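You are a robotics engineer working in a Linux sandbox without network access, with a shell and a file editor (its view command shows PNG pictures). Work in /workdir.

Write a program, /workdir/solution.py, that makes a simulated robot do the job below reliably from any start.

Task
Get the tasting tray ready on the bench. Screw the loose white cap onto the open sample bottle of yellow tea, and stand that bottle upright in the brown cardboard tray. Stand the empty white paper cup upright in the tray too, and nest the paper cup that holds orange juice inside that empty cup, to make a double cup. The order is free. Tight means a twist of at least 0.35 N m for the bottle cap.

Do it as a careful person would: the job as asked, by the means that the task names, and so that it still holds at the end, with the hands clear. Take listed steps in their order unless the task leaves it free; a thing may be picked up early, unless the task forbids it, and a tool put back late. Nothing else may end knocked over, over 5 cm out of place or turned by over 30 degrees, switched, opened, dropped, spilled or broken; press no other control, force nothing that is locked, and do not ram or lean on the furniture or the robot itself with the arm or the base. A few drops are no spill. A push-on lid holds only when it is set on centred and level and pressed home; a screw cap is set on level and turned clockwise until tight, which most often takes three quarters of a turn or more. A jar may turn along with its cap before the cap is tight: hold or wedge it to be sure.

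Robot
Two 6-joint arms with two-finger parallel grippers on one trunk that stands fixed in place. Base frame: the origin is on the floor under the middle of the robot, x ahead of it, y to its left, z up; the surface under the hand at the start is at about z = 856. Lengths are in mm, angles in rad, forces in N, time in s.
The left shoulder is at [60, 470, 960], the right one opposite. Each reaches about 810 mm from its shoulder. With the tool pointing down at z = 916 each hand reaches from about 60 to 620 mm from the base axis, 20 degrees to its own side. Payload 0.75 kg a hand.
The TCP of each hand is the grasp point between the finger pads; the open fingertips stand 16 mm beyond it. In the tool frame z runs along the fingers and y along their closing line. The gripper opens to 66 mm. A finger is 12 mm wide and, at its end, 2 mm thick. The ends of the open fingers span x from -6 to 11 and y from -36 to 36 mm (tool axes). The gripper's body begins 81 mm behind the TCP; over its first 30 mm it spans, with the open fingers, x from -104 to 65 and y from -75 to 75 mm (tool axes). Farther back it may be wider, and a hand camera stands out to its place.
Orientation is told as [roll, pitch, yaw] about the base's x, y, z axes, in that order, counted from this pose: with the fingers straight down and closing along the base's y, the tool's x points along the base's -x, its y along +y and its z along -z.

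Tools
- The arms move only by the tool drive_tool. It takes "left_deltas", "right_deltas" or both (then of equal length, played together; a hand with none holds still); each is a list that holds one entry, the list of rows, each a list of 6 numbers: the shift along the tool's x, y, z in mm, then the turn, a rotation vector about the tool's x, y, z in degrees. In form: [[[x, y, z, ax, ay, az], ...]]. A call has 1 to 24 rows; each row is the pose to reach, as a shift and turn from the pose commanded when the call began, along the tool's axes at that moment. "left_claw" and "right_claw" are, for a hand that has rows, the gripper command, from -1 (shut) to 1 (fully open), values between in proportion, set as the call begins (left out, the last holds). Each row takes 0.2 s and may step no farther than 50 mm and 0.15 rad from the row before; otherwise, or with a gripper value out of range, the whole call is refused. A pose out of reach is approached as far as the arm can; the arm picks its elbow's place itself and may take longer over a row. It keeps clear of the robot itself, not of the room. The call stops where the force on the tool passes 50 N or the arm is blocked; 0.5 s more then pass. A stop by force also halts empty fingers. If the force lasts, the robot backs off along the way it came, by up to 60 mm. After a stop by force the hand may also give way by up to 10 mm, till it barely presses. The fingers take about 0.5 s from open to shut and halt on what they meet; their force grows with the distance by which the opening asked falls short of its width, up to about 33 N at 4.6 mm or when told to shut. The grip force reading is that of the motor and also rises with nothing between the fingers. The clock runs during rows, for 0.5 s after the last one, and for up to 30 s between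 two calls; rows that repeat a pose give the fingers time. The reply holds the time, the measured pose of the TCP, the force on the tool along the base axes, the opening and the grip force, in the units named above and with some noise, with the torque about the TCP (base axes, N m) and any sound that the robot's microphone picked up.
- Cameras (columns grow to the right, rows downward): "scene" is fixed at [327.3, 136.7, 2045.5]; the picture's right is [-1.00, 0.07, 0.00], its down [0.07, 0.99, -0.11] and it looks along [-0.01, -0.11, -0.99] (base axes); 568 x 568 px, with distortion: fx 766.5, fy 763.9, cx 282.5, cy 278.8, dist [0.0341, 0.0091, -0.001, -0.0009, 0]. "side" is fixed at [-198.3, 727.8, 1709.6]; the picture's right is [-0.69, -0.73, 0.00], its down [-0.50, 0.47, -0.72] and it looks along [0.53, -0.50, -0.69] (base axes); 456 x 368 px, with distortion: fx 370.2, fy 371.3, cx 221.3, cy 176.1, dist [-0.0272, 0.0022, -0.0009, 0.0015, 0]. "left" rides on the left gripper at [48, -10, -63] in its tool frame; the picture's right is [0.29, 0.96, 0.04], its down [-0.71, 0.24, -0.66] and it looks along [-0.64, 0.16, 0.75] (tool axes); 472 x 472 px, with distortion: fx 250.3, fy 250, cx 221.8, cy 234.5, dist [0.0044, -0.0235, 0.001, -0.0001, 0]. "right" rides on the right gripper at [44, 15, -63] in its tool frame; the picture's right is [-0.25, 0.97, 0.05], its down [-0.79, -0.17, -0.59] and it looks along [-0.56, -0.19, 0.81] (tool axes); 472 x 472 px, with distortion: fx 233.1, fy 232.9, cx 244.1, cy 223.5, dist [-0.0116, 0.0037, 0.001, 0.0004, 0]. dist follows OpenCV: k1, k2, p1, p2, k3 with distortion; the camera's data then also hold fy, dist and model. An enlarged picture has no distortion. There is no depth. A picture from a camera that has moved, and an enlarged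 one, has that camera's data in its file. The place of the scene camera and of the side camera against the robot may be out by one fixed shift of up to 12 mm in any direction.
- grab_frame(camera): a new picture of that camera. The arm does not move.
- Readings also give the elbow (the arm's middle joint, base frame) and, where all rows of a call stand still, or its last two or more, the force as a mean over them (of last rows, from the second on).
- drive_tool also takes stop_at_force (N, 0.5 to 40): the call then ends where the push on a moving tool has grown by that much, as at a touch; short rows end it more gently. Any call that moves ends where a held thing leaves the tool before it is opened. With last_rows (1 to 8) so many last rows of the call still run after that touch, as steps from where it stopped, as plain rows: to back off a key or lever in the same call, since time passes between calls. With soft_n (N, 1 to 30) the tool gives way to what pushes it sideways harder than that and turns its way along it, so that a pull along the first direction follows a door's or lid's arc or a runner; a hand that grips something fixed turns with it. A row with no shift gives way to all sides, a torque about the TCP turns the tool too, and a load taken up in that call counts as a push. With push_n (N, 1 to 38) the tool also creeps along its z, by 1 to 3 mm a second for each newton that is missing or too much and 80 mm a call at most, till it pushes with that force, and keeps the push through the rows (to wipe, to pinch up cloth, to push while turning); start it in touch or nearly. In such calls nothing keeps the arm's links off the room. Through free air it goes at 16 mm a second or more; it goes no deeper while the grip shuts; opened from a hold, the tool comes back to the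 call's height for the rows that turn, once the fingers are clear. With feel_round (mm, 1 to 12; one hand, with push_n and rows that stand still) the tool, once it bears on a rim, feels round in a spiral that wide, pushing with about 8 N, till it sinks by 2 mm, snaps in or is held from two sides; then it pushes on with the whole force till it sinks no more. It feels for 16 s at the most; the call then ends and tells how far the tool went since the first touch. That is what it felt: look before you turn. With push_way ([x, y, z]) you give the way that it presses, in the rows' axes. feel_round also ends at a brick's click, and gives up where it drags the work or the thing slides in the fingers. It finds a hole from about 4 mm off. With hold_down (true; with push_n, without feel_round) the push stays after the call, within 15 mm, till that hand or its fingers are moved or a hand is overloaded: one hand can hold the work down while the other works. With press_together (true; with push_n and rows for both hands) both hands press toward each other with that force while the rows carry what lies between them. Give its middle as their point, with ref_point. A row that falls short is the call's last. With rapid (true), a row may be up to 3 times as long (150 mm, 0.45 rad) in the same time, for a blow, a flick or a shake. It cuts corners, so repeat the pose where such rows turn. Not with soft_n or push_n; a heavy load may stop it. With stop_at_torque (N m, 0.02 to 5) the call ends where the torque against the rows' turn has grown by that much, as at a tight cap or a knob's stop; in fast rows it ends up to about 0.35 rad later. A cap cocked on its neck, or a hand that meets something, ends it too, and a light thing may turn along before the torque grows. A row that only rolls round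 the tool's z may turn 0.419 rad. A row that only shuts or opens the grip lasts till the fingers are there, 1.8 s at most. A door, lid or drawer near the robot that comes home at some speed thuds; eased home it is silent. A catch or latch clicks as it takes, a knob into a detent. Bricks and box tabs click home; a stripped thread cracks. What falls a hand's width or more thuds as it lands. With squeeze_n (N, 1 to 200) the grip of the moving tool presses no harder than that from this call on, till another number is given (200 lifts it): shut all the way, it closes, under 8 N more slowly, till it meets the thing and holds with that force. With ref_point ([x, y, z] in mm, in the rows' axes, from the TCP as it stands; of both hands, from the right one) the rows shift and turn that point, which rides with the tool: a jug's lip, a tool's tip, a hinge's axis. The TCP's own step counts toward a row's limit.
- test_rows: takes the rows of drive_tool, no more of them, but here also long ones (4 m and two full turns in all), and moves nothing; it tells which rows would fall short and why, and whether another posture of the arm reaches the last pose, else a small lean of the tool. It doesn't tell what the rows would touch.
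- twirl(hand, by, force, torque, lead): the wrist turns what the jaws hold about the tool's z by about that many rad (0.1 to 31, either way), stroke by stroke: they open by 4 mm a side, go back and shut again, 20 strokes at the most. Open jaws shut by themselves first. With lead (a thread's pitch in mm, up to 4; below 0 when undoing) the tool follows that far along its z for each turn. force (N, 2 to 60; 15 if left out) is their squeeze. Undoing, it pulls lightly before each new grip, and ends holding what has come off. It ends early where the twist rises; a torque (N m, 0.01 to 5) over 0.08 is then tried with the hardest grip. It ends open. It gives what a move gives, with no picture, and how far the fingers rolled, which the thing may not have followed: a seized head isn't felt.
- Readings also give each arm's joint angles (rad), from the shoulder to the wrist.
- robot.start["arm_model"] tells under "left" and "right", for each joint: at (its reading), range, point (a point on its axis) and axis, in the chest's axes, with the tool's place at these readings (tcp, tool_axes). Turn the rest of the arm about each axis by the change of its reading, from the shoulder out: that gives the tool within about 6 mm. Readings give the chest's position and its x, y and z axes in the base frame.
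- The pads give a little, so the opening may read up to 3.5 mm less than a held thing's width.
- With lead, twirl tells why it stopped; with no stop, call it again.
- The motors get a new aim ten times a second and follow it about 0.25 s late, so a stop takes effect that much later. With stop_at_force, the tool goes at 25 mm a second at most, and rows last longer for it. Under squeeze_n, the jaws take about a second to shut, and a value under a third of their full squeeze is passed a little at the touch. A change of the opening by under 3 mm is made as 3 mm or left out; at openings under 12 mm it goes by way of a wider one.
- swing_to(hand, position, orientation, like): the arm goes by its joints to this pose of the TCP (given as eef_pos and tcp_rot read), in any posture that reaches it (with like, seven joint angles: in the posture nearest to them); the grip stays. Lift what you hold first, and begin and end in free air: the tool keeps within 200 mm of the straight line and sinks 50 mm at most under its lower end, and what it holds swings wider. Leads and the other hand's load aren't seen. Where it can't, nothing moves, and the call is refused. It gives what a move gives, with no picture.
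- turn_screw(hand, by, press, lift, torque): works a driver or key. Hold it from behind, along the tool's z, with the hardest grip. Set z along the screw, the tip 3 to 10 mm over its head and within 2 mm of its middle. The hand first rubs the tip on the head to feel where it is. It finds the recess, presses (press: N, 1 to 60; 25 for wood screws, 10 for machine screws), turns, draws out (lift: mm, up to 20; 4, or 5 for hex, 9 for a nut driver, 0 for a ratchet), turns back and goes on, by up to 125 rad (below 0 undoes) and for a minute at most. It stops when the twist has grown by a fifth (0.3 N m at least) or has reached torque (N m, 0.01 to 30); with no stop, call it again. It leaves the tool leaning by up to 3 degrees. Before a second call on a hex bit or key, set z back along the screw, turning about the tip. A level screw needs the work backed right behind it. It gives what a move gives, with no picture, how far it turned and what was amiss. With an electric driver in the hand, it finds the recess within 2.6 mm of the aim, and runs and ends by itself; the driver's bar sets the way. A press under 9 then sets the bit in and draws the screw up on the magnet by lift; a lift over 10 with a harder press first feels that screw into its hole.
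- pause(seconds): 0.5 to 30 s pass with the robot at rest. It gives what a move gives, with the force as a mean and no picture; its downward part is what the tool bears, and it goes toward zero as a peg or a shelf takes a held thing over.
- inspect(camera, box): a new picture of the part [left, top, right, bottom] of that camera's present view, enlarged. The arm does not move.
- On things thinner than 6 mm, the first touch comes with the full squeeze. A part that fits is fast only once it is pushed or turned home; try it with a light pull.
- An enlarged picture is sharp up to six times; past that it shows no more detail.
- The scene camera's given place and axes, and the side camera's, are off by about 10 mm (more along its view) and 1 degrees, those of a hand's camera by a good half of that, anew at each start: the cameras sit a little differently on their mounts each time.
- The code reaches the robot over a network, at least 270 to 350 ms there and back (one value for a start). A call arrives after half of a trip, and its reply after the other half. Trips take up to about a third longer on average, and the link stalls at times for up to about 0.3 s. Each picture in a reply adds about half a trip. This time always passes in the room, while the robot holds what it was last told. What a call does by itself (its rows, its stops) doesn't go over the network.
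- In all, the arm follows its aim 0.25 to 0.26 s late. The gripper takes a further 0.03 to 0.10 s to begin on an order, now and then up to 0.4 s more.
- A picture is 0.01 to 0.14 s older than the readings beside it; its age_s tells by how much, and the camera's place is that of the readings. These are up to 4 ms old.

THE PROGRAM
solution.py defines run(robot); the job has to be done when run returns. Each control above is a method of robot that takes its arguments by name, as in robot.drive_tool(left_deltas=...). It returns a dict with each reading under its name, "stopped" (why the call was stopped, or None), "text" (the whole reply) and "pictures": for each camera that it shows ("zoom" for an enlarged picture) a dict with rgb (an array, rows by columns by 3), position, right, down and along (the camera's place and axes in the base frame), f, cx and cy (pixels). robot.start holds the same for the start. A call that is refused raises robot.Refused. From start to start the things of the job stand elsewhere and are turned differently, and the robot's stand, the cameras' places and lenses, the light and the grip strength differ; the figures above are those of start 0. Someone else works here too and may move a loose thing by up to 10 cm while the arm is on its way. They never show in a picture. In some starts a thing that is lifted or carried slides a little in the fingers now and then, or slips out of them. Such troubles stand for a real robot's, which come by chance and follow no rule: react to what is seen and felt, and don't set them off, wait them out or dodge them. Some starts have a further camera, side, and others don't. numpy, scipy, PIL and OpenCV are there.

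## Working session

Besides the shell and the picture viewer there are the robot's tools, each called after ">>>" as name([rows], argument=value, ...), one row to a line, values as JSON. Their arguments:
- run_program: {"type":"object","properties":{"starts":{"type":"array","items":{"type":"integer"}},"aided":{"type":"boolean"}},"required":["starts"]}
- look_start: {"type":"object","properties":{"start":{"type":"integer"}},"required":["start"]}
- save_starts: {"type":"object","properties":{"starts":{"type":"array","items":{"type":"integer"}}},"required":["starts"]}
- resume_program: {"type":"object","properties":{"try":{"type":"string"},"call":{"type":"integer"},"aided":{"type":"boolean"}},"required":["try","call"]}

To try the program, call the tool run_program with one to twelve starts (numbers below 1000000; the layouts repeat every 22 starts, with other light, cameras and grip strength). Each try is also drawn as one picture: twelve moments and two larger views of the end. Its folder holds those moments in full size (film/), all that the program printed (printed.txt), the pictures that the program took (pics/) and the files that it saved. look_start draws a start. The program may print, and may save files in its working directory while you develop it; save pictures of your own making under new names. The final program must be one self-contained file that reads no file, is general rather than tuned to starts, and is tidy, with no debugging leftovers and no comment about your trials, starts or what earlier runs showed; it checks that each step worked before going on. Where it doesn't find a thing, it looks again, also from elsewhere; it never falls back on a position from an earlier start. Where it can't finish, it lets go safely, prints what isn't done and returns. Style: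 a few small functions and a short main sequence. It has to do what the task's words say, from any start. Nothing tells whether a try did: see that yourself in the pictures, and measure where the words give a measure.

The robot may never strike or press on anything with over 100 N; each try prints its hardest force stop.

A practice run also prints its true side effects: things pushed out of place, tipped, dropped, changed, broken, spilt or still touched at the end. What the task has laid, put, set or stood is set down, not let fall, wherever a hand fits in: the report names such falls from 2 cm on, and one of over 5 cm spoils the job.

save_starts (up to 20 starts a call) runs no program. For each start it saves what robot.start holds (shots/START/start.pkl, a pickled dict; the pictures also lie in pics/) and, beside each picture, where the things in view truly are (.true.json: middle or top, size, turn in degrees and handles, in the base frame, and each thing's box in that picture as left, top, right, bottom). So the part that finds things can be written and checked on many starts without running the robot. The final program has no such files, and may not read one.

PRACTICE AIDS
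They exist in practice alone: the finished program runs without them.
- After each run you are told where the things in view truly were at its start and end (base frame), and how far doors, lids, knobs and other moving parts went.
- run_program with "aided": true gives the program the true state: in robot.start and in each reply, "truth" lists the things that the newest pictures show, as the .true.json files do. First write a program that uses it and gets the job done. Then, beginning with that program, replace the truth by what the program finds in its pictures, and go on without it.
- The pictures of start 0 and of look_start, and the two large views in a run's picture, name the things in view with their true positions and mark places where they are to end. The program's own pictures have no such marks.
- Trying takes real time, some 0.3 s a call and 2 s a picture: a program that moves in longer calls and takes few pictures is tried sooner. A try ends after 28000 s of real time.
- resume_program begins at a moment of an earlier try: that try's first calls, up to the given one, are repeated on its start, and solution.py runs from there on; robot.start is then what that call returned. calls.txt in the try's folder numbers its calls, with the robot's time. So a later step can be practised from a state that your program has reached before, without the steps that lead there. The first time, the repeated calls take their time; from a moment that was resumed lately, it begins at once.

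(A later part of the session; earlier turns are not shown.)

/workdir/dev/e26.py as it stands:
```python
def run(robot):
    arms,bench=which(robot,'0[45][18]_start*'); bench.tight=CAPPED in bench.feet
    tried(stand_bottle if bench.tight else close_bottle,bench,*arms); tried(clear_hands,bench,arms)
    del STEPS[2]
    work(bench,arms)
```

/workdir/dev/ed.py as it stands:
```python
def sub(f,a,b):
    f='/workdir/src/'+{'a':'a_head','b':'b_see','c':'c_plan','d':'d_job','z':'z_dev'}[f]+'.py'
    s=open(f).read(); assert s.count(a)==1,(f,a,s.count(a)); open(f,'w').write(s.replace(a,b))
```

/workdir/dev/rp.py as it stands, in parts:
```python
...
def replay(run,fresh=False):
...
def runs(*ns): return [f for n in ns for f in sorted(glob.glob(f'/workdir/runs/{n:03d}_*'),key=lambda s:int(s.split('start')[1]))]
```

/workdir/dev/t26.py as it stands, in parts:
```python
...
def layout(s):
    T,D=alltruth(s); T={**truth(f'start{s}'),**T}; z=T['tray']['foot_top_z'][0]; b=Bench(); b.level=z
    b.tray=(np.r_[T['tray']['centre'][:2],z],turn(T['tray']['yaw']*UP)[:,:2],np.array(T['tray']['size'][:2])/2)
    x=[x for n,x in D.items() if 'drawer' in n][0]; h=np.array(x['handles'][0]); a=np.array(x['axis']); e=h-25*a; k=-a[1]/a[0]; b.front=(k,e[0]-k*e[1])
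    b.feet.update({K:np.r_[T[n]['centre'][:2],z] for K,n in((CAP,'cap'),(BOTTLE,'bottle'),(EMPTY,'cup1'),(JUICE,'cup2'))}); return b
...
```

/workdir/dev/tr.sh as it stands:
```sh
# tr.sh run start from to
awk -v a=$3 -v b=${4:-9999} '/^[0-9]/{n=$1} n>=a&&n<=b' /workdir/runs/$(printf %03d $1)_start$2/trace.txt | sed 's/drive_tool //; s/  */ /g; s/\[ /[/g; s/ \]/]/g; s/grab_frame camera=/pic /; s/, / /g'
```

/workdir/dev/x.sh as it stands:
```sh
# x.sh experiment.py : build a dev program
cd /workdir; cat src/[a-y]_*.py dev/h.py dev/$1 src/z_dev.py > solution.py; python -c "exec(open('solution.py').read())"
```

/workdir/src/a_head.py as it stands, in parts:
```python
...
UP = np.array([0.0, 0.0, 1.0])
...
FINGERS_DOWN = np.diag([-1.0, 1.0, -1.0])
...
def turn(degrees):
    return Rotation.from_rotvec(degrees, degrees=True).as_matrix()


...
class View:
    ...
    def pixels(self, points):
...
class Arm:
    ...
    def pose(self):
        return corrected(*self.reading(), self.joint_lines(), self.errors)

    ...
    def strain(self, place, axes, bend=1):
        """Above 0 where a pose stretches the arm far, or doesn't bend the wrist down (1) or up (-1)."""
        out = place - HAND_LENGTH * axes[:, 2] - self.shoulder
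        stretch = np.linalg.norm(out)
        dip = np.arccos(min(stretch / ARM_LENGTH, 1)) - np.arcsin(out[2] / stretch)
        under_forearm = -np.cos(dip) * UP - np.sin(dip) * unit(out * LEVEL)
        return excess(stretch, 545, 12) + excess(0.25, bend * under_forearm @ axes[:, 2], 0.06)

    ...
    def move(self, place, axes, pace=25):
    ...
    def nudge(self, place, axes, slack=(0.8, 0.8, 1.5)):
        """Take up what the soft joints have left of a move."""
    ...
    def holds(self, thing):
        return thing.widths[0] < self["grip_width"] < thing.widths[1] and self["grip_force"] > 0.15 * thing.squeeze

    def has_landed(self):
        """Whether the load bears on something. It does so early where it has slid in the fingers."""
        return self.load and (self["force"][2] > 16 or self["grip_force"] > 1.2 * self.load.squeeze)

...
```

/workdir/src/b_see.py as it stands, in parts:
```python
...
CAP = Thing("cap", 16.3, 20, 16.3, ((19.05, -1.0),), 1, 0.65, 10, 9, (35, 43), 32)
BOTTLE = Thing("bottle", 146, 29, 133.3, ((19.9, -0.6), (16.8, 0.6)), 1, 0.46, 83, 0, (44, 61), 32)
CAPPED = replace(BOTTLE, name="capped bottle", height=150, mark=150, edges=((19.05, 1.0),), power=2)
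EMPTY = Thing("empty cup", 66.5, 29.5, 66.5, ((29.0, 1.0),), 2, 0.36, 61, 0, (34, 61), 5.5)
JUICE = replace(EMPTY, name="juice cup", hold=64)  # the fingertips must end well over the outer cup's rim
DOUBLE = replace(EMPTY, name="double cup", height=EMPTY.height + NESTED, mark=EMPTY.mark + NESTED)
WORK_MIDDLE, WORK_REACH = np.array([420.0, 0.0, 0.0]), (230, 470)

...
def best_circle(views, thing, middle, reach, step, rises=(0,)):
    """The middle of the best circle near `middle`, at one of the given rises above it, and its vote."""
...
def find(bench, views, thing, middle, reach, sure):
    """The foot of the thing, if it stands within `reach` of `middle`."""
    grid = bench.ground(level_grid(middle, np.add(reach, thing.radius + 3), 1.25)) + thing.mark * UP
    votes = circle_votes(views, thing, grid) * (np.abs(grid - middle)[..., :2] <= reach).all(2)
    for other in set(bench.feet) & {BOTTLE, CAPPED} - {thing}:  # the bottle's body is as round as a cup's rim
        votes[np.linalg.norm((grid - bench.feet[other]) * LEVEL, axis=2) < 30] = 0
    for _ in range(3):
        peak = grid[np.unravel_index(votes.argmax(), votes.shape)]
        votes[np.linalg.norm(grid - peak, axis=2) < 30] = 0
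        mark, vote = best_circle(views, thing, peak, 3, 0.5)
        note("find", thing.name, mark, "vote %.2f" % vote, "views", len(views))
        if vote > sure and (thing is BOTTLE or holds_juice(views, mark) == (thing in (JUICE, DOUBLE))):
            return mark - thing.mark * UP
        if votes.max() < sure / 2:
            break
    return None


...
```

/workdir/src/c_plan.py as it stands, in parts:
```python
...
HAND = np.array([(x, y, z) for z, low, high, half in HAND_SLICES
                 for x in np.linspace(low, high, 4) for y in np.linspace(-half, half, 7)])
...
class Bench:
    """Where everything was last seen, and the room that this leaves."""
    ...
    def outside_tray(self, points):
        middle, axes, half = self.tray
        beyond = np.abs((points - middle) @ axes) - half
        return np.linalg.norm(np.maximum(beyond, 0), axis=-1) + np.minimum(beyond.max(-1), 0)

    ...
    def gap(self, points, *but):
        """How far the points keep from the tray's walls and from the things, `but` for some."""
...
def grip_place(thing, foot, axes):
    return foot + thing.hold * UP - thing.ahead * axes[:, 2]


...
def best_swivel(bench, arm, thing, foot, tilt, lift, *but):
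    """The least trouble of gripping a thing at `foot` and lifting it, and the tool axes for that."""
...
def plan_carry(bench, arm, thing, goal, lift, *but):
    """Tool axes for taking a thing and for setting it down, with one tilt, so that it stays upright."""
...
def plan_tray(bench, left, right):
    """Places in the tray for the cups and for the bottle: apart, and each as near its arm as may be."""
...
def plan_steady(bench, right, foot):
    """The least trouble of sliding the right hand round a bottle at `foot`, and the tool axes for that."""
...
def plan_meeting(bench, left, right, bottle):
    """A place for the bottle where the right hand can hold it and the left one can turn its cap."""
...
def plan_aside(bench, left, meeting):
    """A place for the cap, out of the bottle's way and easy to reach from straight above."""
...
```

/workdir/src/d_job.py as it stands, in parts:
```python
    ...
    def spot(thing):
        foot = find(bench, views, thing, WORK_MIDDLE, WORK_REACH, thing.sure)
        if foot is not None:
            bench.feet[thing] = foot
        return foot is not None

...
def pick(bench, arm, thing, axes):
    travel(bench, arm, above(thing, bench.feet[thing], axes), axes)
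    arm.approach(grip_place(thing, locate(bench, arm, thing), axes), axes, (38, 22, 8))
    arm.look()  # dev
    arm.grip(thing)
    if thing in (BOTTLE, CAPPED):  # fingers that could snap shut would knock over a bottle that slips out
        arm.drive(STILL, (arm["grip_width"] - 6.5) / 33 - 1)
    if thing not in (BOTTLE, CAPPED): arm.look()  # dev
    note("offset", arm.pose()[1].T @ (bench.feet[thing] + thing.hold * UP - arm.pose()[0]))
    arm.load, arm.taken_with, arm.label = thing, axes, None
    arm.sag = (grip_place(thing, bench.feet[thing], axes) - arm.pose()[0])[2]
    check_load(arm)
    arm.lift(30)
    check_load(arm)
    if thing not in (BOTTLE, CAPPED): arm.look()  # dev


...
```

>>> resume_program(try="058_start125", call=162, aided=true)

```text
start 125: the program ran to its end; ended at 442 s after 124 calls; force stops 0; side effects: none; picture: runs/063_start125/film.png
truly, at the start (base frame, mm): tea sample bottle middle [457.0, 242.0, 931.0], turned 174.0 degrees; delivery tray top [468.0, -20.0, 862.0], turned 10.0 degrees; paper tasting cup middle [356.0, -231.0, 891.0], turned 95.0 degrees; paper tasting cup middle [459.0, -155.0, 891.0], turned -9.0 degrees; bottle cap middle [586.0, 722.0, 1055.0], turned -71.0 degrees; bottle cap middle [573.0, 620.0, 1050.0], turned -96.0 degrees; peach tea bottle middle [586.0, 722.0, 959.0], turned -71.0 degrees; cardboard delivery tray middle [468.0, -20.0, 885.0], turned 10.0 degrees; orange juice bottle middle [573.0, 620.0, 957.0], turned -96.0 degrees; bottle cap middle [345.0, 177.0, 866.0], turned -130.0 degrees; delivery card middle [613.0, -188.0, 858.0], turned -81.0 degrees; stationery drawer middle [383.0, 95.0, 732.0], slid to 0.0 (shut 0.0, open 330.0); tag drawer middle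 [354.0, 488.0, 732.0], slid to 0.0 (shut 0.0, open 330.0)
truly, at the end (base frame, mm): tea sample bottle middle [412.0, -7.0, 935.0], turned 154.0 degrees; delivery tray top [468.0, -20.0, 862.0], turned 10.0 degrees; paper tasting cup middle [356.0, -231.0, 891.0], turned 95.0 degrees; paper tasting cup middle [459.0, -155.0, 891.0], turned -9.0 degrees; bottle cap middle [412.0, -7.0, 1003.0], turned -75.0 degrees; bottle cap middle [573.0, 620.0, 1050.0], turned -96.0 degrees; tag drawer middle [354.0, 488.0, 732.0], slid to 0.0 (shut 0.0, open 330.0); spares drawer middle [411.0, -297.0, 732.0], slid to 0.0 (shut 0.0, open 330.0); oolong tea bottle middle [621.0, 524.0, 959.0], turned -86.0 degrees; orange juice bottle middle [573.0, 620.0, 957.0], turned -96.0 degrees
truly, parts that move: stationery drawer slides from 0 (shut) to 330 (open) mm: 0 at the start, 0 to 0 on the way, 0 at the end; tag drawer slides from 0 (shut) to 330 (open) mm: 0 at the start, 0 to 0 on the way, 0 at the end; spares drawer slides from 0 (shut) to 330 (open) mm: 0 at the start, 0 to 0 on the way, 0 at the end; kitchen scale tare button slides from 0 (shut) to 2 (open) mm: -0 at the start, -0 to -0 on the way, -0 at the end; power button slides from 0 (shut) to 3 (open) mm: -0 at the start, -0 to -0 on the way, -0 at the end; print button slides from 0 (shut) to 3 (open) mm: -0 at the start, -0 to -0 on the way, -0 at the end
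setback: the left hand was held up (stopped in row 9 (left hand): the held thing left the tool; the commanded pose is now the measured one)
```

```bash
cd /workdir/dev; python - <<'E'
from ed import sub
import re
sub('a','''        return thing.widths[0] < self["grip_width"] < thing.widths[1] and self["grip_force"] > 0.15 * thing.squeeze
''','''        slack = thing in BOTTLES and self["grip_force"] < 4
        return thing.widths[0] < self["grip_width"] < thing.widths[1] and not slack
''')
for f in ('b_see','d_job'):
    p=f'/workdir/src/{f}.py'; s=open(p).read()
    s=s.replace('in (BOTTLE, CAPPED)','in BOTTLES').replace('set(bench.feet) & {BOTTLE, CAPPED} - {thing}','set(bench.feet) & BOTTLES - {thing}')
    open(p,'w').write(s)
sub('b','''WORK_MIDDLE, WORK_REACH =''','''BOTTLES = {BOTTLE, CAPPED}
WORK_MIDDLE, WORK_REACH =''')
E
sh x.sh e26.py
```

```text
(no output)
```

>>> resume_program(try="041_start102", call=199, aided=true)

```text
start 102: the program ran to its end; ended at 531 s after 125 calls; force stops 0; side effects: none; picture: runs/064_start102/film.png
truly, at the start (base frame, mm): tea sample bottle middle [419.0, 33.0, 938.0], turned -65.0 degrees; delivery tray top [429.0, -100.0, 869.0], turned -12.0 degrees; paper tasting cup middle [348.0, -302.0, 898.0], turned -49.0 degrees; paper tasting cup middle [464.0, -321.0, 898.0], turned -125.0 degrees; bottle cap middle [315.0, 37.0, 873.0], turned -108.0 degrees; cardboard delivery tray middle [429.0, -100.0, 894.0], turned -12.0 degrees; stationery drawer middle [377.0, 12.0, 738.0], slid to 0.0 (shut 0.0, open 330.0); delivery card middle [600.0, -229.0, 865.0], turned -99.0 degrees
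truly, at the end (base frame, mm): tea sample bottle middle [383.0, -64.0, 942.0], turned -88.0 degrees; delivery tray top [429.0, -100.0, 869.0], turned -12.0 degrees; paper tasting cup middle [448.0, -132.0, 902.0], turned -25.0 degrees; paper tasting cup middle [448.0, -132.0, 927.0], turned -106.0 degrees; bottle cap middle [383.0, -64.0, 1010.0], turned 33.0 degrees; bottle cap middle [612.0, 519.0, 1057.0], turned -101.0 degrees; spares drawer middle [372.0, -381.0, 738.0], slid to 0.0 (shut 0.0, open 330.0); bottle cap middle [650.0, 418.0, 1062.0], turned -91.0 degrees; cardboard delivery tray middle [429.0, -100.0, 894.0], turned -12.0 degrees; tag drawer middle [382.0, 405.0, 738.0], slid to 0.0 (shut 0.0, open 330.0); orange juice bottle middle [612.0, 519.0, 963.0], turned -101.0 degrees; oolong tea bottle middle [650.0, 418.0, 966.0], turned -91.0 degrees
truly, parts that move: stationery drawer slides from 0 (shut) to 330 (open) mm: 0 at the start, 0 to 0 on the way, 0 at the end; spares drawer slides from 0 (shut) to 330 (open) mm: 0 at the start, 0 to 0 on the way, 0 at the end; tag drawer slides from 0 (shut) to 330 (open) mm: 0 at the start, 0 to 0 on the way, 0 at the end; kitchen scale tare button slides from 0 (shut) to 2 (open) mm: -0 at the start, -0 to -0 on the way, -0 at the end; power button slides from 0 (shut) to 3 (open) mm: -0 at the start, -0 to -0 on the way, -0 at the end; print button slides from 0 (shut) to 3 (open) mm: -0 at the start, -0 to -0 on the way, -0 at the end; sticker roll lid turns from 0 (shut) to 105 (open) degrees: -0 at the start, -0 to -0 on the way, -0 at the end
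setback: the left hand was held up (stopped in row 8 (left hand): the held thing left the tool; the commanded pose is now the measured one)
```

>>> resume_program(try="041_start101", call=96, aided=true)

```text
start 101: the program ran to its end; ended at 729 s after 363 calls; force stops 0; side effects: none; picture: runs/065_start101/film.png
truly, at the start (base frame, mm): tea sample bottle middle [461.0, 296.0, 937.0], turned -61.0 degrees; delivery tray top [460.0, 118.0, 868.0], turned 0.0 degrees; paper tasting cup middle [361.0, -103.0, 897.0], turned -177.0 degrees; paper tasting cup middle [332.0, -19.0, 897.0], turned -159.0 degrees; bottle cap middle [351.0, 245.0, 872.0], turned -126.0 degrees; cardboard delivery tray middle [460.0, 118.0, 893.0], turned 0.0 degrees; sponge middle [580.0, -335.0, 880.0]; stationery drawer middle [389.0, 246.0, 737.0], slid to 0.0 (shut 0.0, open 330.0)
truly, at the end (base frame, mm): tea sample bottle middle [314.0, 134.0, 937.0], turned -74.0 degrees; delivery tray top [460.0, 118.0, 868.0], turned 0.0 degrees; paper tasting cup middle [405.0, 83.0, 901.0], turned 166.0 degrees; paper tasting cup middle [405.0, 83.0, 926.0], turned -129.0 degrees; bottle cap middle [339.0, 93.0, 872.0], turned -40.0 degrees; sponge middle [580.0, -335.0, 880.0]; cardboard delivery tray middle [460.0, 118.0, 893.0], turned 0.0 degrees; stationery drawer middle [389.0, 246.0, 737.0], slid to 0.0 (shut 0.0, open 330.0)
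truly, parts that move: stationery drawer slides from 0 (shut) to 330 (open) mm: 0 at the start, 0 to 0 on the way, 0 at the end; spares drawer slides from 0 (shut) to 330 (open) mm: 0 at the start, 0 to 0 on the way, 0 at the end; sticker roll lid turns from 0 (shut) to 105 (open) degrees: -0 at the start, -0 to -0 on the way, -0 at the end; print button slides from 0 (shut) to 3 (open) mm: -0 at the start, -0 to -0 on the way, -0 at the end; power button slides from 0 (shut) to 3 (open) mm: -0 at the start, -0 to -0 on the way, -0 at the end; kitchen scale tare button slides from 0 (shut) to 2 (open) mm: -0 at the start, -0 to -0 on the way, -0 at the end; tag drawer slides from 0 (shut) to 330 (open) mm: 0 at the start, 0 to 0 on the way, 0 at the end
setback: the cap is not where it was expected
setback: the bottle was not found
setback: the bottle was not found
setback: the bottle was not found
setback: the bottle was not found
setback: its cap is not tight
setback: its cap is not tight
setback: its cap is not tight
setback: its cap is not tight
```

```bash
cd /workdir; for r in 63 64 65; do python dev/sum.py $r | sed 's/; the commanded pose is now the measured one//g' | cut -c1-900; done
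```

```text
063_start125 |1 pick capped bottle !!17:stopped in row 9 (left hand): the held thing left the tool **17 the left hand was held up (stopped in row 9 (left hand): the held thing left the tool)** |22 look_around |55 pick capped bottle |76 lower |91 look_around
064_start102 |1 pick capped bottle !!17:stopped in row 8 (left hand): the held thing left the tool **17 the left hand was held up (stopped in row 8 (left hand): the held thing left the tool)** |22 look_around |55 pick capped bottle |78 lower |92 look_around
065_start101 |1 pick bottle v0.51@4 |21 lower F38@22 |26 pick cap v0.14@30 **30 the cap is not where it was expected** |34 look_around **67 the bottle was not found** |69 look_around **102 the bottle was not found** |104 look_around **137 the bottle was not found** |143 look_around **176 the bottle was not found** |182 look_around **215 its cap is not tight** |221 look_around **254 its cap is not tight** |260 look_around **293 its cap is not tight** |295 look_around **328 its cap is not tight** |330 look_around
```

```bash
cd /workdir; sh dev/tr.sh 65 101 1 26 | grep -v "err" | cut -c1-150; grep "find.*views 22" runs/065_start101/trace.txt | head -14
```

```text
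1 179.1 pause seconds=0.5
 # meeting [320. 130. 864.] 1.2
 # plan bottle [(np.float64(0.2) 15)]
 # == pick bottle
 # == travel
 # way 0.0 0
2 182.3 left 10x[-156.3 26. 180.1 -2.9 16.7 3.4] -> [469.0 301.2 1054.8] F[-14.4 5.8 -7.9] Tz-0.02 w65.9 g0.1
3 183.5 left 2x[4.9 -9. 7.6 -0.7 1. 0.5] -> [466.1 295.8 1048.9] F[-1.4 0.8 3.9] Tz-0.03 w65.9 g0.1
4 pic left
 T bottle [461 296 937] yaw -61.0 tilt 0 foot 864.0
 T cup [405 83 901] yaw 166.0 tilt 0 foot 868.0
 T cup [405 83 926] yaw -129.0 tilt 0 foot 893.0
 T cap [351 245 872] yaw -126.0 tilt 0 foot 864.0
 T tray [460 118 893] yaw 0.0 tilt 0 foot 864.0
 # find bottle [466.7 295.5 997.3] vote 0.51 views 1
 # moved [-0.1 0.4 0.]
5 187.5 left 12x[17.4 -5.5 65.3 0. -0.3 0.2] -> [464.6 295.9 982.5] F[2.0 -0.7 7.0] Tz0.03 w65.9 g0.1
6 188.9 left 3x[4.4 -2.4 16.7 0.4 0.1 0.6] -> [464.2 296.0 965.5] F[1.1 -0.6 6.8] Tz0.06 w65.9 g0.0
7 190.5 left 3x[3.4 -2. 13.7 0.3 0.4 0.6] -> [464.2 295.6 950.2] F[0.6 0.1 6.8] Tz0.04 w65.9 g0.0
8 192.0 left 3x[1.9 -1.4 6.7 0.2 -0.7 0.2] -> [463.9 295.3 942.3] F[2.3 -1.4 7.8] Tz0.06 w65.9 g0.0
9 pic left
10 194.4 squeeze_n=32 left 4x[0. 0. 0. 0. 0. 0.] left_claw=-1.0 -> [463.5 294.2 942.1] F[1.3 -1.6 7.0] Tz0.12 w50.4 g32.0
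11 195.5 left 1x[0. 0. 0. 0. 0. 0.] left_claw=0.33 -> [463.5 294.2 942.1] F[1.9 -1.4 7.2] Tz0.07 w50.4 g32.5
 # offset [0.1 0.4 -1.]
12 pic left
13 197.8 left 4x[-15.7 3.5 -45.5 -0.1 -2.3 -0.] -> [463.6 293.1 964.7] F[0.5 -1.6 -13.2] Tz0.0 w50.4 g32.1
14 pic left
 T bottle [461 294 961] yaw -61.0 tilt 1 foot 887.0
 # alike 0.98
 # == travel
 # way 20.0 0.3
15 199.8 left 3x[-4.6 1.5 -19.4 0. 0. 0.] -> [463.1 293.3 985.7] F[2.4 -1.3 -12.3] Tz-0.03 w50.4 g32.0
16 pic left
 T bottle [461 294 982] yaw -62.0 tilt 1 foot 908.0
 # alike 0.99
17 203.0 left 6x[76.7 -38.9 -15.2 0.5 0. 3.1] -> [381.3 297.3 990.1] F[12.5 -7.2 1.6] Tz-0.04 w51.1 g32.9
18 205.5 left 8x[21.2 -107.9 -9.3 2.1 0.6 6.9] -> [307.9 219.0 990.6] F[9.6 -3.2 5.3] Tz-0.04 w50.9 g32.1
19 207.6 left 6x[-65.8 -60.5 16.9 1.7 -0.1 3.] -> [318.5 132.9 990.0] F[-7.8 13.6 -0.7] Tz0.09 w50.9 g31.3
20 pic left
 T bottle [315 133 937] yaw -74.0 tilt 1 foot 863.0
 T cap [339 93 872] yaw -40.0 tilt 0 foot 864.0
21 209.7 left 2x[6. -1.8 19.5 -0.3 0.1 0.2] -> [320.9 125.5 989.0] F[5.4 -7.1 27.6] Tz0.1 w50.9 g31.8
 # == lower
22 211.6 left 5x[12.5 1.8 22.3 -0.7 2.5 0.1] -> [320.3 130.8 978.6] F[0.1 1.1 38.3] Tz0.22 w50.9 g31.7
23 pic left
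 T bottle [316 133 938] yaw -74.0 tilt 1 foot 863.0
24 213.2 left 1x[0. 0. 0. 0. 0. 0.] left_claw=1.0 -> [315.5 135.5 945.0] F[1.9 -1.5 5.8] Tz-0.01 w65.9 g0.0
25 217.1 left 15x[-28.9 7.8 -113.3 0.5 -2.2 0.] -> [317.0 129.3 1041.7] F[1.9 -0.7 -8.7] Tz-0.01 w65.9 g0.0
26 pic left
 T bottle [314 134 937] yaw -74.0 tilt 0 foot 864.0
 # find bottle [319.9 131.6 997.3] vote 0.94 views 1
 # moved [-0.1 1.6 0.]
 # == pick cap
 # == travel
 # way 120.0 0
   # find cap [ 216.4 -276.8  880.3] vote 0.30 views 22
   # find cap [345.7  92.  880.3] vote 0.31 views 22
   # find cap [ 215.7 -341.3  880.3] vote 0.19 views 22
   # find capped bottle [ 571.7 -295.1 1014. ] vote 0.23 views 22
   # find capped bottle [ 513.  -308.1 1014. ] vote 0.23 views 22
   # find capped bottle [ 259.2 -165.1 1014. ] vote 0.15 views 22
   # find double cup [412.5  81.8 960. ] vote 0.65 views 22
   # find cap [ 215.9 -275.1  880.3] vote 0.26 views 22
   # find cap [ 216.2 -340.8  880.3] vote 0.18 views 22
   # find cap [345.2  92.5 880.3] vote 0.29 views 22
   # find capped bottle [ 514.5 -307.1 1014. ] vote 0.22 views 22
   # find capped bottle [ 244.2 -181.3 1014. ] vote 0.10 views 22
   # find capped bottle [ 476.9 -385.6 1014. ] vote 0.10 views 22
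   # find double cup [412.5  81.8 960. ] vote 0.63 views 22
```

```bash
cd /workdir/dev; cat > t62.py <<'E'
from rp import *
L,arms,V=replay(runs(65)[0])
S=[v for v in V if 34<v.n<68]; print(len(S))
for c in ([345.5,92,880.3],[216.4,-276.8,880.3],[215.7,-341.3,880.3]):
    print([(v.n,round(float(best_circle([v],CAP,np.array(c),3,.5)[1]),2)) for v in S])
c=np.array([345.5,92,880.3]); T=[]
for v in S+[v for v in V if v.n==30]:
    p=v.pixels(c[None])[0]
    if (p>0).all() and (p<472).all():
        t=cv2.resize(cv2.getRectSubPix(v.rgb,(100,100),tuple(map(float,p))),(200,200)); cv2.putText(t,str(v.n),(5,20),0,.7,(255,0,0),2); T.append(t)
T+=[T[0]*0]*(-len(T)%7)
cv2.imwrite('v.png',np.vstack([np.hstack(T[i:i+7]) for i in range(0,len(T),7)])[...,::-1])
E
python t62.py
```

```text
22
[(36, 0.04), (37, 0.0), (39, 0.0), (40, 0.0), (42, 0.2), (43, 0.0), (45, 0.0), (46, 0.0), (48, 0.47), (49, 0.0), (51, 0.54), (52, 0.0), (54, 0.17), (55, 0.0), (57, 0.03), (58, 0.01), (60, 0.01), (61, 0.0), (63, 0.04), (64, 0.05), (66, 0.04), (67, 0.0)]
[(36, 0.0), (37, 0.03), (39, 0.0), (40, 0.0), (42, 0.0), (43, 0.0), (45, 0.0), (46, 0.0), (48, 0.0), (49, 0.0), (51, 0.0), (52, 0.0), (54, 0.0), (55, 0.33), (57, 0.0), (58, 0.0), (60, 0.0), (61, 0.0), (63, 0.0), (64, 0.0), (66, 0.0), (67, 0.0)]
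[(36, 0.0), (37, 0.22), (39, 0.0), (40, 0.0), (42, 0.0), (43, 0.0), (45, 0.0), (46, 0.0), (48, 0.0), (49, 0.0), (51, 0.0), (52, 0.0), (54, 0.0), (55, 0.22), (57, 0.0), (58, 0.0), (60, 0.0), (61, 0.0), (63, 0.0), (64, 0.0), (66, 0.0), (67, 0.0)]
```

View /workdir/dev/v.png

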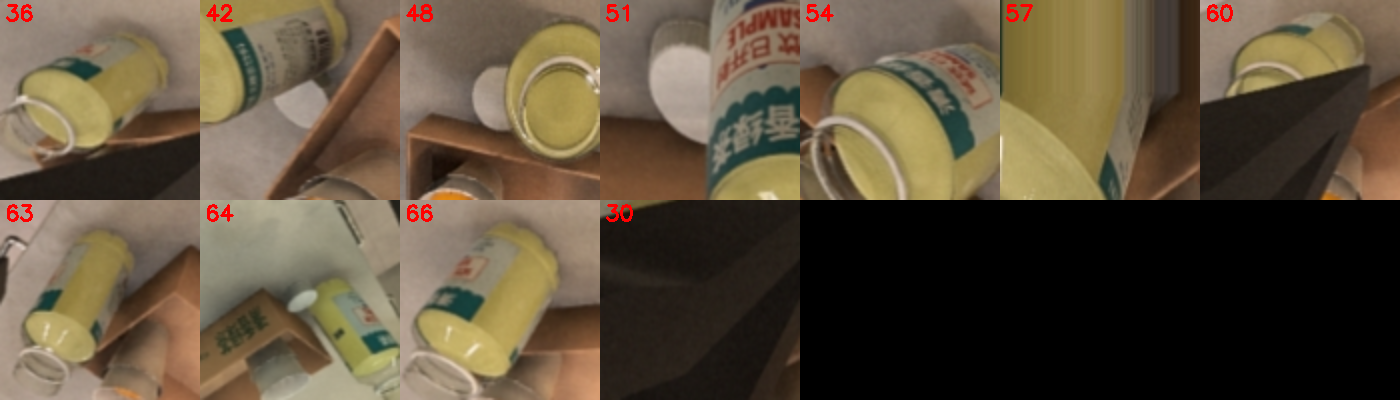

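```bash
cd /workdir; cat > dev/t63.py <<'E'
import glob,re,sys,collections
R=collections.defaultdict(list)
for run in sys.argv[1:]:
  for d in glob.glob(f'/workdir/runs/{int(run):03d}_*'):
    st=int(d.split('start')[1]); k=0; seen=collections.Counter()
    for l in open(d+'/trace.txt'):
        if '== look_around' in l: k+=1; seen.clear()
        if 'level vote' in l: R['level'].append((float(l.split()[-1]),st))
        if '# matches' in l: R['matches'].append((float(l.split()[-1]),st))
        m=re.match(r' +# find (.*?) \[.*vote (\S+) views (\d+)',l)
        if m and m[3]=='22' and k==1: seen[m[1]]+=1; R[f'{m[1]} #{seen[m[1]]}'].append((float(m[2]),st))
        if m and m[3]=='1': R['near '+m[1]].append((float(m[2]),st))
for k,v in sorted(R.items()):
    v.sort(); print(k,len(v),' '.join(f'{a}({b})' for a,b in v[:7]),'.. med',v[len(v)//2][0],'max',v[-1])
E
python dev/t63.py 51 54 57 58
```

```text
bottle #1 37 0.5(146) 0.59(121) 0.59(142) 0.62(131) 0.62(143) 0.66(118) 0.66(145) .. med 0.77 max (0.92, 115)
cap #1 37 0.8(129) 0.81(142) 0.85(116) 0.86(121) 0.86(143) 0.88(117) 0.89(139) .. med 0.96 max (0.98, 144)
double cup #1 37 0.1(120) 0.11(139) 0.12(116) 0.12(130) 0.12(131) 0.12(142) 0.12(144) .. med 0.16 max (0.26, 124)
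double cup #2 37 0.07(133) 0.09(128) 0.1(115) 0.1(121) 0.1(123) 0.1(125) 0.11(112) .. med 0.15 max (0.2, 141)
double cup #3 37 0.08(124) 0.08(143) 0.09(114) 0.09(145) 0.1(125) 0.1(137) 0.11(141) .. med 0.14 max (0.22, 129)
empty cup #1 37 0.52(131) 0.57(145) 0.58(112) 0.58(123) 0.58(126) 0.62(114) 0.62(134) .. med 0.67 max (0.75, 118)
empty cup #2 19 0.6(143) 0.61(121) 0.63(122) 0.63(126) 0.64(114) 0.65(140) 0.65(141) .. med 0.66 max (0.71, 127)
juice cup #1 37 0.52(131) 0.57(145) 0.58(112) 0.58(123) 0.58(126) 0.62(114) 0.62(134) .. med 0.67 max (0.75, 118)
juice cup #2 18 0.44(123) 0.46(131) 0.51(112) 0.51(145) 0.53(134) 0.6(129) 0.61(113) .. med 0.63 max (0.71, 146)
level 37 0.82(142) 0.9(117) 0.93(139) 0.94(143) 0.95(114) 0.95(136) 0.96(116) .. med 0.97 max (0.99, 128)
matches 37 2507.0(133) 2510.0(146) 2672.0(125) 2683.0(128) 2739.0(125) 2770.0(120) 2786.0(119) .. med 3295.0 max (3928.0, 118)
near bottle 190 0.36(121) 0.37(146) 0.38(129) 0.39(113) 0.4(146) 0.42(139) 0.45(118) .. med 0.75 max (1.06, 131)
near cap 68 0.91(129) 0.91(136) 0.92(114) 0.92(136) 0.93(129) 0.93(129) 0.93(135) .. med 0.96 max (0.98, 144)
near capped bottle 75 0.53(121) 0.57(119) 0.57(130) 0.57(147) 0.59(141) 0.6(118) 0.6(137) .. med 0.81 max (0.95, 143)
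near double cup 172 0.11(127) 0.15(141) 0.39(131) 0.43(131) 0.44(131) 0.48(131) 0.48(131) .. med 0.79 max (0.9, 127)
near empty cup 187 0.05(132) 0.07(112) 0.09(118) 0.1(129) 0.13(125) 0.14(125) 0.14(127) .. med 0.81 max (0.91, 146)
near juice cup 175 0.39(145) 0.4(145) 0.41(131) 0.42(145) 0.43(131) 0.43(145) 0.44(145) .. med 0.64 max (0.85, 139)
```

```bash
cd /workdir/dev; python - <<'E'
from ed import sub
sub('a','''        for short in stops:
            self.move(place - short * way, axes, 6)
            self.nudge(place - way * ((place - self.pose()[0]) @ way), axes, (1.5, 1.5, 3))
            if self.has_landed():
                return
        self.move(place, axes, 3)
        self.nudge(place, axes, slack)
''','''        for short in stops:
            if not self.has_landed():
                self.move(place - short * way, axes, 6)
                self.nudge(place - way * ((place - self.pose()[0]) @ way), axes, (1.5, 1.5, 3))
        if not self.has_landed():
            self.move(place, axes, 3)
            self.nudge(place, axes, slack)
''')
sub('d','''    spot(BOTTLE if spot(CAP) else CAPPED)
''','''    if spot(CAP) or not spot(CAPPED):
        spot(BOTTLE)
''')
sub('d','''    if bottle is BOTTLE and (np.linalg.norm(meeting - bench.feet[CAP]) < 110 or
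                             best_swivel''','''    if CAP in bench.feet and (np.linalg.norm(meeting - bench.feet[CAP]) < 110 or
                              best_swivel''')
sub('c','''        return plan_steady(bench, right, spot)[0] + above + 0.7 * cap_in_way + way / 300 + 0.5 * (way > 0)
''','''        hides_cap = bottle is BOTTLE and CAP not in bench.feet and way < 60
        return plan_steady(bench, right, spot)[0] + above + 0.7 * cap_in_way + 5 * hides_cap + way / 300 + 0.5 * (way > 0)
''')
E
cat t26.py; cat common.py | head -30; cat ../runs/05[148]_*/trace.txt | grep -E "^[0-9]+ .* w(3[5-9]|4[0-9]|5[0-9])\.[0-9] g" | grep -v push_n | grep -oE "F\[[^]]*\]" | awk -F, '{gsub(/\]/,"",$3); if($3>10) print int($3)}' | sort -n | uniq -c | tr '\n' ';'
```

```text
import sys; sys.path.insert(0,'dev')
import rp
from rp import *
from t5 import alltruth
out=[]
rp.note=lambda *a: out.append(' '.join(map(str,a)).replace('np.float64','').replace('[((','').replace(')]','').replace('),','/').replace(' cup',''))
L,(left,right),V=replay(runs(6)[0])
def layout(s):
    T,D=alltruth(s); T={**truth(f'start{s}'),**T}; z=T['tray']['foot_top_z'][0]; b=Bench(); b.level=z
    b.tray=(np.r_[T['tray']['centre'][:2],z],turn(T['tray']['yaw']*UP)[:,:2],np.array(T['tray']['size'][:2])/2)
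    x=[x for n,x in D.items() if 'drawer' in n][0]; h=np.array(x['handles'][0]); a=np.array(x['axis']); e=h-25*a; k=-a[1]/a[0]; b.front=(k,e[0]-k*e[1])
    b.feet.update({K:np.r_[T[n]['centre'][:2],z] for K,n in((CAP,'cap'),(BOTTLE,'bottle'),(EMPTY,'cup1'),(JUICE,'cup2'))}); return b
if __name__=='__main__':
  for s in range(22):
    b=layout(s); out.clear(); f=dict(b.feet)
    c,bo=plan_tray(b,left,right); plan_carry(b,right,EMPTY,c,85); b.feet[EMPTY]=c; plan_carry(b,right,JUICE,c+25*UP,75,EMPTY); del b.feet[JUICE]; b.feet[DOUBLE]=b.feet.pop(EMPTY)
    M=plan_meeting(b,left,right,BOTTLE); out.pop()
    plan_carry(b,left,BOTTLE,M,45); b.feet[BOTTLE]=M; del b.feet[CAP]; plan_carry(b,left,BOTTLE,bo,85)
    print(s,'tray',b.tray[0][:2].astype(int),'cups',f[EMPTY][:2].astype(int),f[JUICE][:2].astype(int),'d%d'%np.linalg.norm((c-right.shoulder)[:2]),'|'.join(out).replace('plan ',''))
import pickle, json, glob, os, numpy as np, cv2
def load(s):
    d=pickle.load(open(f'/workdir/shots/{s}/start.pkl','rb'))
    t=json.load(open(f'/workdir/shots/{s}/pics/000_scene.true.json'))['things']
    return d,t
from base import project, things, DOWN, Rot
def log(n):
    return pickle.load(open(glob.glob(f'/workdir/runs/{n:03d}_*/log.pkl')[0],'rb'))
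def sheet(ims,cols,path='/workdir/dev/v.png',size=None):
    size=size or max(max(i.shape[:2]) for i in ims)
    o=[]
    for i in ims:
        k=size/max(i.shape[:2]); i=cv2.resize(i,None,fx=k,fy=k,interpolation=cv2.INTER_AREA if k<1 else cv2.INTER_CUBIC)[:size,:size]
        if i.ndim==2: i=np.dstack([i]*3)
        c=np.zeros((size,size,3),np.uint8); c[:i.shape[0],:i.shape[1]]=i; o.append(c)
    while len(o)%cols: o.append(o[0]*0)
    cv2.imwrite(path,np.vstack([np.hstack(o[k:k+cols]) for k in range(0,len(o),cols)])[:,:,::-1])
def circ(c,r,n=48):
    a=np.linspace(0,2*np.pi,n,endpoint=False); return np.array(c,float)+r*np.c_[np.cos(a),np.sin(a),0*a]
def dots(im,uv,col=(255,0,0),k=1):
    for u in np.reshape(uv,(-1,2)):
        if np.all(np.abs(u)<5000): cv2.circle(im,(int(round(((u[0]+.5)*k-.5)*16)),int(round(((u[1]+.5)*k-.5)*16))),12,col,-1,cv2.LINE_AA,4)
```

```bash
cd /workdir/dev; cat > t64.py <<'E'
import glob,re,collections
C=collections.defaultdict(list)
for f in glob.glob('/workdir/runs/05[1478]_*/trace.txt'):
    st='';k=0;prev=None
    for l in open(f):
        if '# ==' in l:
            st=l.split('==')[1].strip()
            if st=='lower' and prev: C['before lower'].append(prev)
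        m=re.search(r'F\[(.*?)\] Tz\S+ w(\S+) g(\S+)',l)
        if m and 35<float(m[2])<60 and float(m[3])>1:
            prev=(float(m[1].split(',')[2]),f[-13:-10],l.split()[0])
            if st=='lower': C[st].append(prev)
for k,v in C.items(): v.sort(reverse=True); print(k,len(v),v[:22])
E
python t64.py
```

```text
before lower 304 [(7.7, '132', '478'), (7.7, '129', '455'), (7.4, '126', '588'), (7.4, '124', '275'), (7.4, '115', '108'), (7.4, '112', '89'), (7.3, '133', '275'), (7.3, '126', '532'), (7.3, '124', '334'), (7.2, '131', '389'), (7.2, '129', '569'), (7.2, '125', '595'), (7.1, '133', '392'), (7.1, '124', '186'), (7.0, '145', '192'), (7.0, '131', '274'), (7.0, '129', '343'), (7.0, '120', '55'), (6.9, '128', '328'), (6.9, '127', '372'), (6.9, '125', '656'), (6.9, '124', '507')]
lower 1452 [(29.8, '121', '270'), (25.0, '125', '137'), (24.4, '142', '54'), (21.0, '125', '76'), (20.7, '125', '198'), (19.2, '130', '184'), (18.8, '121', '112'), (15.3, '121', '268'), (14.4, '142', '177'), (13.9, '142', '176'), (12.5, '129', '461'), (12.5, '128', '181'), (12.1, '129', '462'), (11.0, '142', '175'), (11.0, '130', '388'), (10.8, '129', '460'), (10.7, '145', '167'), (10.6, '123', '213'), (10.3, '130', '508'), (10.2, '129', '521'), (10.0, '131', '57'), (9.8, '128', '568')]
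```

```bash
cd /workdir/dev; sed -i "s/prev=(float(m\[1\].split(',')\[2\])/prev=(float(m[3])*(float(m[3])<15)/; s/:22/:10/" t64.py; python t64.py; cat > t65.py <<'E'
from t26 import *
P=[]
for s in range(22):
    b=layout(s); k,c=b.front; ang=-np.arctan(k); Rm=turn(np.degrees(ang)*UP)
    t=b.tray[0]; depth=lambda p:(p[0]-np.polyval(b.front,p[1]))*np.cos(ang)
    rel=lambda p:np.array([depth(p),((p-t)@Rm)[1]])
    ty=(np.degrees(np.arctan2(b.tray[1][1,0],b.tray[1][0,0])-ang)+90)%180-90
    print(s,'ang %.0f'%np.degrees(ang),'tray',t[:2].astype(int),'d %d yaw %d'%(depth(t),ty),b.tray[2],*[f'{K.name[:3]}{rel(f).astype(int)}o{b.outside_tray(f):.0f}' for K,f in b.feet.items()],'bc %d cc %d'%(np.linalg.norm(b.feet[CAP]-b.feet[BOTTLE]),np.linalg.norm(b.feet[EMPTY]-b.feet[JUICE])))
E
python t65.py | sed 's/  */ /g; s/\[ /[/g'
```

```text
before lower 304 [(5.5, '125', '452'), (5.4, '125', '384'), (5.2, '120', '55'), (4.9, '145', '221'), (4.9, '141', '180'), (4.8, '145', '568'), (4.8, '145', '413'), (4.8, '145', '317'), (4.7, '145', '447'), (4.7, '137', '198')]
lower 1452 [(6.0, '125', '602'), (5.6, '145', '576'), (5.6, '125', '456'), (5.6, '125', '455'), (5.6, '125', '453'), (5.5, '125', '385'), (5.4, '145', '416'), (5.4, '133', '512'), (5.3, '125', '387'), (5.3, '120', '57')]
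0 ang -1 tray [467 33] d 219 yaw -13 [114. 81.] cap[130 179]o73 bot[238 231]o148 emp[82 -221]o167 jui[253 -297]o200 bc 119 cc 186
1 ang 2 tray [451 49] d 217 yaw 8 [106.5 79.5] cap[101 219]o155 bot[258 176]o89 emp[82 -200]o114 jui[204 -193]o110 bc 162 cc 122
2 ang 3 tray [462 -33] d 208 yaw 2 [101.5 73. ] cap[99 117]o49 bot[196 285]o213 emp[119 -260]o184 jui[272 -207]o137 bc 194 cc 161
3 ang 5 tray [455 46] d 210 yaw 5 [103. 78.] cap[103 177]o109 bot[282 175]o89 emp[151 -148]o63 jui[253 -226]o152 bc 179 cc 129
4 ang -2 tray [435 64] d 222 yaw 3 [116.5 75. ] cap[100 139]o72 bot[241 216]o140 emp[79 -288]o208 jui[297 -285]o215 bc 161 cc 218
5 ang 1 tray [422 30] d 216 yaw -3 [104.5 77. ] cap[123 155]o73 bot[194 189]o110 emp[165 -212]o138 jui[182 -324]o249 bc 78 cc 113
6 ang 2 tray [431 -51] d 189 yaw 12 [105.5 77. ] cap[102 122]o61 bot[233 213]o123 emp[56 -266]o175 jui[156 -271]o181 bc 159 cc 100
7 ang -5 tray [481 -42] d 211 yaw 1 [100.5 79.5] cap[144 188]o111 bot[114 273]o196 emp[61 -184]o115 jui[165 -138]o58 bc 89 cc 113
8 ang -1 tray [442 -56] d 218 yaw 11 [104.5 72. ] cap[98 225]o173 bot[282 269]o180 emp[106 -169]o81 jui[222 -216]o141 bc 188 cc 125
9 ang -1 tray [488 -48] d 215 yaw 6 [107.5 77. ] cap[71 124]o66 bot[142 288]o218 emp[196 -194]o114 jui[96 -226]o140 bc 179 cc 104
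10 ang 1 tray [431 -5] d 207 yaw 8 [107.5 78.5] cap[48 258]o201 bot[278 230]o139 emp[179 -172]o88 jui[150 -251]o162 bc 232 cc 84
11 ang -1 tray [426 -15] d 211 yaw -4 [106.5 71.5] cap[119 143]o64 bot[225 252]o181 emp[140 -176]o110 jui[95 -238]o175 bc 152 cc 76
12 ang -1 tray [422 20] d 217 yaw 12 [106. 74.5] cap[138 190]o128 bot[193 302]o226 emp[120 -241]o147 jui[274 -226]o159 bc 124 cc 154
13 ang -2 tray [460 118] d 212 yaw 1 [99.5 78.5] cap[99 123]o49 bot[207 177]o100 emp[119 -223]o142 jui[88 -140]o65 bc 121 cc 88
14 ang -1 tray [429 -100] d 190 yaw -11 [102.5 73. ] cap[74 135]o53 bot[178 132]o55 emp[111 -203]o142 jui[227 -220]o136 bc 104 cc 117
15 ang 4 tray [468 -20] d 213 yaw 5 [102. 70.] cap[104 205]o145 bot[220 262]o190 emp[87 -202]o127 jui[195 -134]o61 bc 129 cc 128
16 ang 7 tray [524 44] d 210 yaw -3 [110. 73.5] cap[100 202]o122 bot[191 205]o130 emp[95 -169]o103 jui[57 -261]o199 bc 91 cc 99
17 ang -2 tray [461 19] d 195 yaw -10 [110. 76.] cap[58 241]o153 bot[156 289]o201 emp[112 -132]o69 jui[163 -199]o126 bc 108 cc 84
18 ang 2 tray [420 -69] d 209 yaw -10 [104. 77.5] cap[97 166]o75 bot[218 314]o233 emp[112 -164]o102 jui[216 -201]o119 bc 191 cc 110
19 ang -6 tray [448 -122] d 185 yaw -7 [99.5 79. ] cap[135 151]o65 bot[205 296]o218 emp[165 -121]o44 jui[89 -254]o186 bc 160 cc 153
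20 ang 5 tray [457 -12] d 207 yaw 2 [108.5 70. ] cap[71 211]o149 bot[210 268]o198 emp[102 -198]o123 jui[191 -150]o79 bc 151 cc 100
21 ang 2 tray [455 90] d 205 yaw -3 [103.5 75.5] cap[96 211]o131 bot[293 208]o138 emp[117 -295]o225 jui[211 -201]o125 bc 197 cc 133
```

```bash
cd /workdir/dev; cat > t66.py <<'E'
from t26 import *
import multiprocessing as mp
def synth(seed):
    r=np.random.default_rng(seed); U=r.uniform; b=Bench(); z=b.level=U(850,870)
    ang=r.normal(0,3.5); Rm=turn(ang*UP); t=np.array([r.choice([U(418,470),U(418,470),U(418,530)]),U(-125,120),z]); d=U(185,222)
    b.tray=(t,turn((ang+U(-13,13))*UP)[:,:2],np.array([U(99,117),U(70,81)])); e=t-d*Rm[:,0]; k=-np.tan(np.radians(ang)); b.front=(k,e[0]-k*e[1])
    for K,(d0,d1,l0,l1) in ((BOTTLE,(110,295,130,315)),(CAP,(45,150,110,260)),(EMPTY,(55,200,-300,-120)),(JUICE,(55,300,-325,-130))):
        while 1:
            p=e+Rm@[U(d0,d1),U(l0,l1),0]
            if b.outside_tray(p)>K.radius+13 and all(np.linalg.norm(p-f)>K.radius+o.radius+13 for o,f in b.feet.items()) and p[0]<545: break
        b.feet[K]=p
    return b
def pc(b,arm,K,goal,lift,*but):
    take,leave=plan_carry(b,arm,K,goal,lift,*but); o=[]
    for f,ax,sk in ((b.feet[K],take,()),(goal,leave,but)):
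        p=grip_place(K,f,ax); o+=[b.gap(p+HAND@ax.T,K,*sk),max(arm.strain(p,ax),arm.strain(p+lift*UP,ax))]
    return min(o[0],o[2]),max(o[1],o[3]),np.degrees(np.arccos(-take[2,2]))
def go(seed):
    b=synth(seed) if seed>=22 else layout(seed); R={}
    try:
        M=plan_meeting(b,left,right,BOTTLE)
        if np.linalg.norm(M-b.feet[CAP])<110 or best_swivel(b,left,CAP,b.feet[CAP],0,80,BOTTLE)[0]>1.5:
            a=plan_aside(b,left,M); R['aside']=pc(b,left,CAP,a,45); b.feet[CAP]=a
        if np.linalg.norm(M-b.feet[BOTTLE])>0: R['bottle']=pc(b,left,BOTTLE,M,45); b.feet[BOTTLE]=M
        ax=best_swivel(b,left,CAP,b.feet[CAP],0,80)[1]; p=grip_place(CAP,b.feet[CAP],ax); R['cap']=(b.gap(p+HAND@ax.T,CAP),left.strain(p+80*UP,ax),0)
        ax=plan_steady(b,right,M)[1]; P=[M+90*UP-k*ax[:,2] for k in (0,32,65)]; R['steady']=(min(b.gap(p+HAND@ax.T,BOTTLE,CAP) for p in P),max(right.strain(p,ax,-1) for p in P),0)
        R['screw']=(99,left.strain(M+200*UP,FINGERS_DOWN),0)
        del b.feet[CAP]; b.feet[CAPPED]=b.feet.pop(BOTTLE); g=plan_tray(b,left,right)[1]; R['capped']=pc(b,left,CAPPED,g,85); b.feet[CAPPED]=g
        c=plan_tray(b,left,right)[0]; R['empty']=pc(b,right,EMPTY,c,85); b.feet[EMPTY]=c; R['juice']=pc(b,right,JUICE,c+25*UP,75,EMPTY)
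    except Unfinished as e: print(seed,e)
    return R
if __name__=='__main__':
    N=int(sys.argv[1]); A=mp.Pool(2).map(go,range(N))
    for k in ('aside','bottle','cap','steady','screw','capped','empty','juice'):
        v=[(a[k],s) for s,a in enumerate(A) if k in a]; real=[x for x,s in v if s<22]
        print(k,len(v),'real gap %.0f strain %.1f tilt %.0f'%(min(x[0] for x in real),max(x[1] for x in real),max(x[2] for x in real)),'| gaps',*[f'{x[0]:.0f}({s})' for x,s in sorted(v,key=lambda q:q[0][0])[:8]],'| strain',*[f'{x[1]:.1f}({s})' for x,s in sorted(v,key=lambda q:-q[0][1])[:6]],'| tilt>=45',sum(x[2]>44 for x,s in v))
E
nproc; time python t66.py 222
```

```text
2
aside 82 real gap 13 strain 0.0 tilt 20 | gaps -1(97) 3(219) 7(157) 8(73) 11(158) 12(53) 13(126) 13(7) | strain 0.3(219) 0.2(198) 0.0(136) 0.0(218) 0.0(3) 0.0(7) | tilt>=45 2
bottle 218 real gap 14 strain 0.0 tilt 20 | gaps 13(134) 14(5) 14(128) 14(111) 14(147) 15(14) 15(4) 15(110) | strain 0.1(186) 0.1(196) 0.1(170) 0.0(145) 0.0(154) 0.0(221) | tilt>=45 0
cap 222 real gap 12 strain 0.0 tilt 0 | gaps 12(81) 12(11) 13(41) 13(195) 13(58) 13(179) 13(44) 13(113) | strain 0.1(50) 0.0(58) 0.0(0) 0.0(1) 0.0(2) 0.0(3) | tilt>=45 0
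steady 222 real gap 14 strain 0.0 tilt 0 | gaps 11(136) 12(129) 12(77) 13(52) 13(214) 14(135) 14(112) 14(43) | strain 3.6(136) 2.9(93) 2.8(214) 2.0(37) 0.5(58) 0.3(212) | tilt>=45 0
screw 222 real gap 99 strain 0.0 tilt 0 | gaps 99(0) 99(1) 99(2) 99(3) 99(4) 99(5) 99(6) 99(7) | strain 0.4(121) 0.2(180) 0.2(153) 0.1(185) 0.0(167) 0.0(78) | tilt>=45 0
capped 222 real gap 13 strain 0.4 tilt 45 | gaps 12(31) 12(74) 12(92) 12(162) 12(69) 12(185) 12(78) 12(213) | strain 6.7(130) 3.1(31) 2.8(68) 0.7(147) 0.4(19) 0.4(215) | tilt>=45 31
empty 222 real gap 5 strain 4.1 tilt 40 | gaps 3(60) 3(64) 3(93) 4(37) 4(100) 4(127) 4(159) 4(177) | strain 7.0(64) 4.1(13) 2.2(167) 1.9(60) 1.6(21) 1.6(25) | tilt>=45 19
juice 222 real gap 12 strain 0.2 tilt 50 | gaps 12(2) 12(91) 13(143) 13(130) 13(14) 13(19) 13(59) 13(27) | strain 9.9(64) 3.5(60) 1.3(208) 1.2(93) 0.4(128) 0.2(141) | tilt>=45 36
real	0m52.410s
user	1m42.544s
sys	0m0.153s
```

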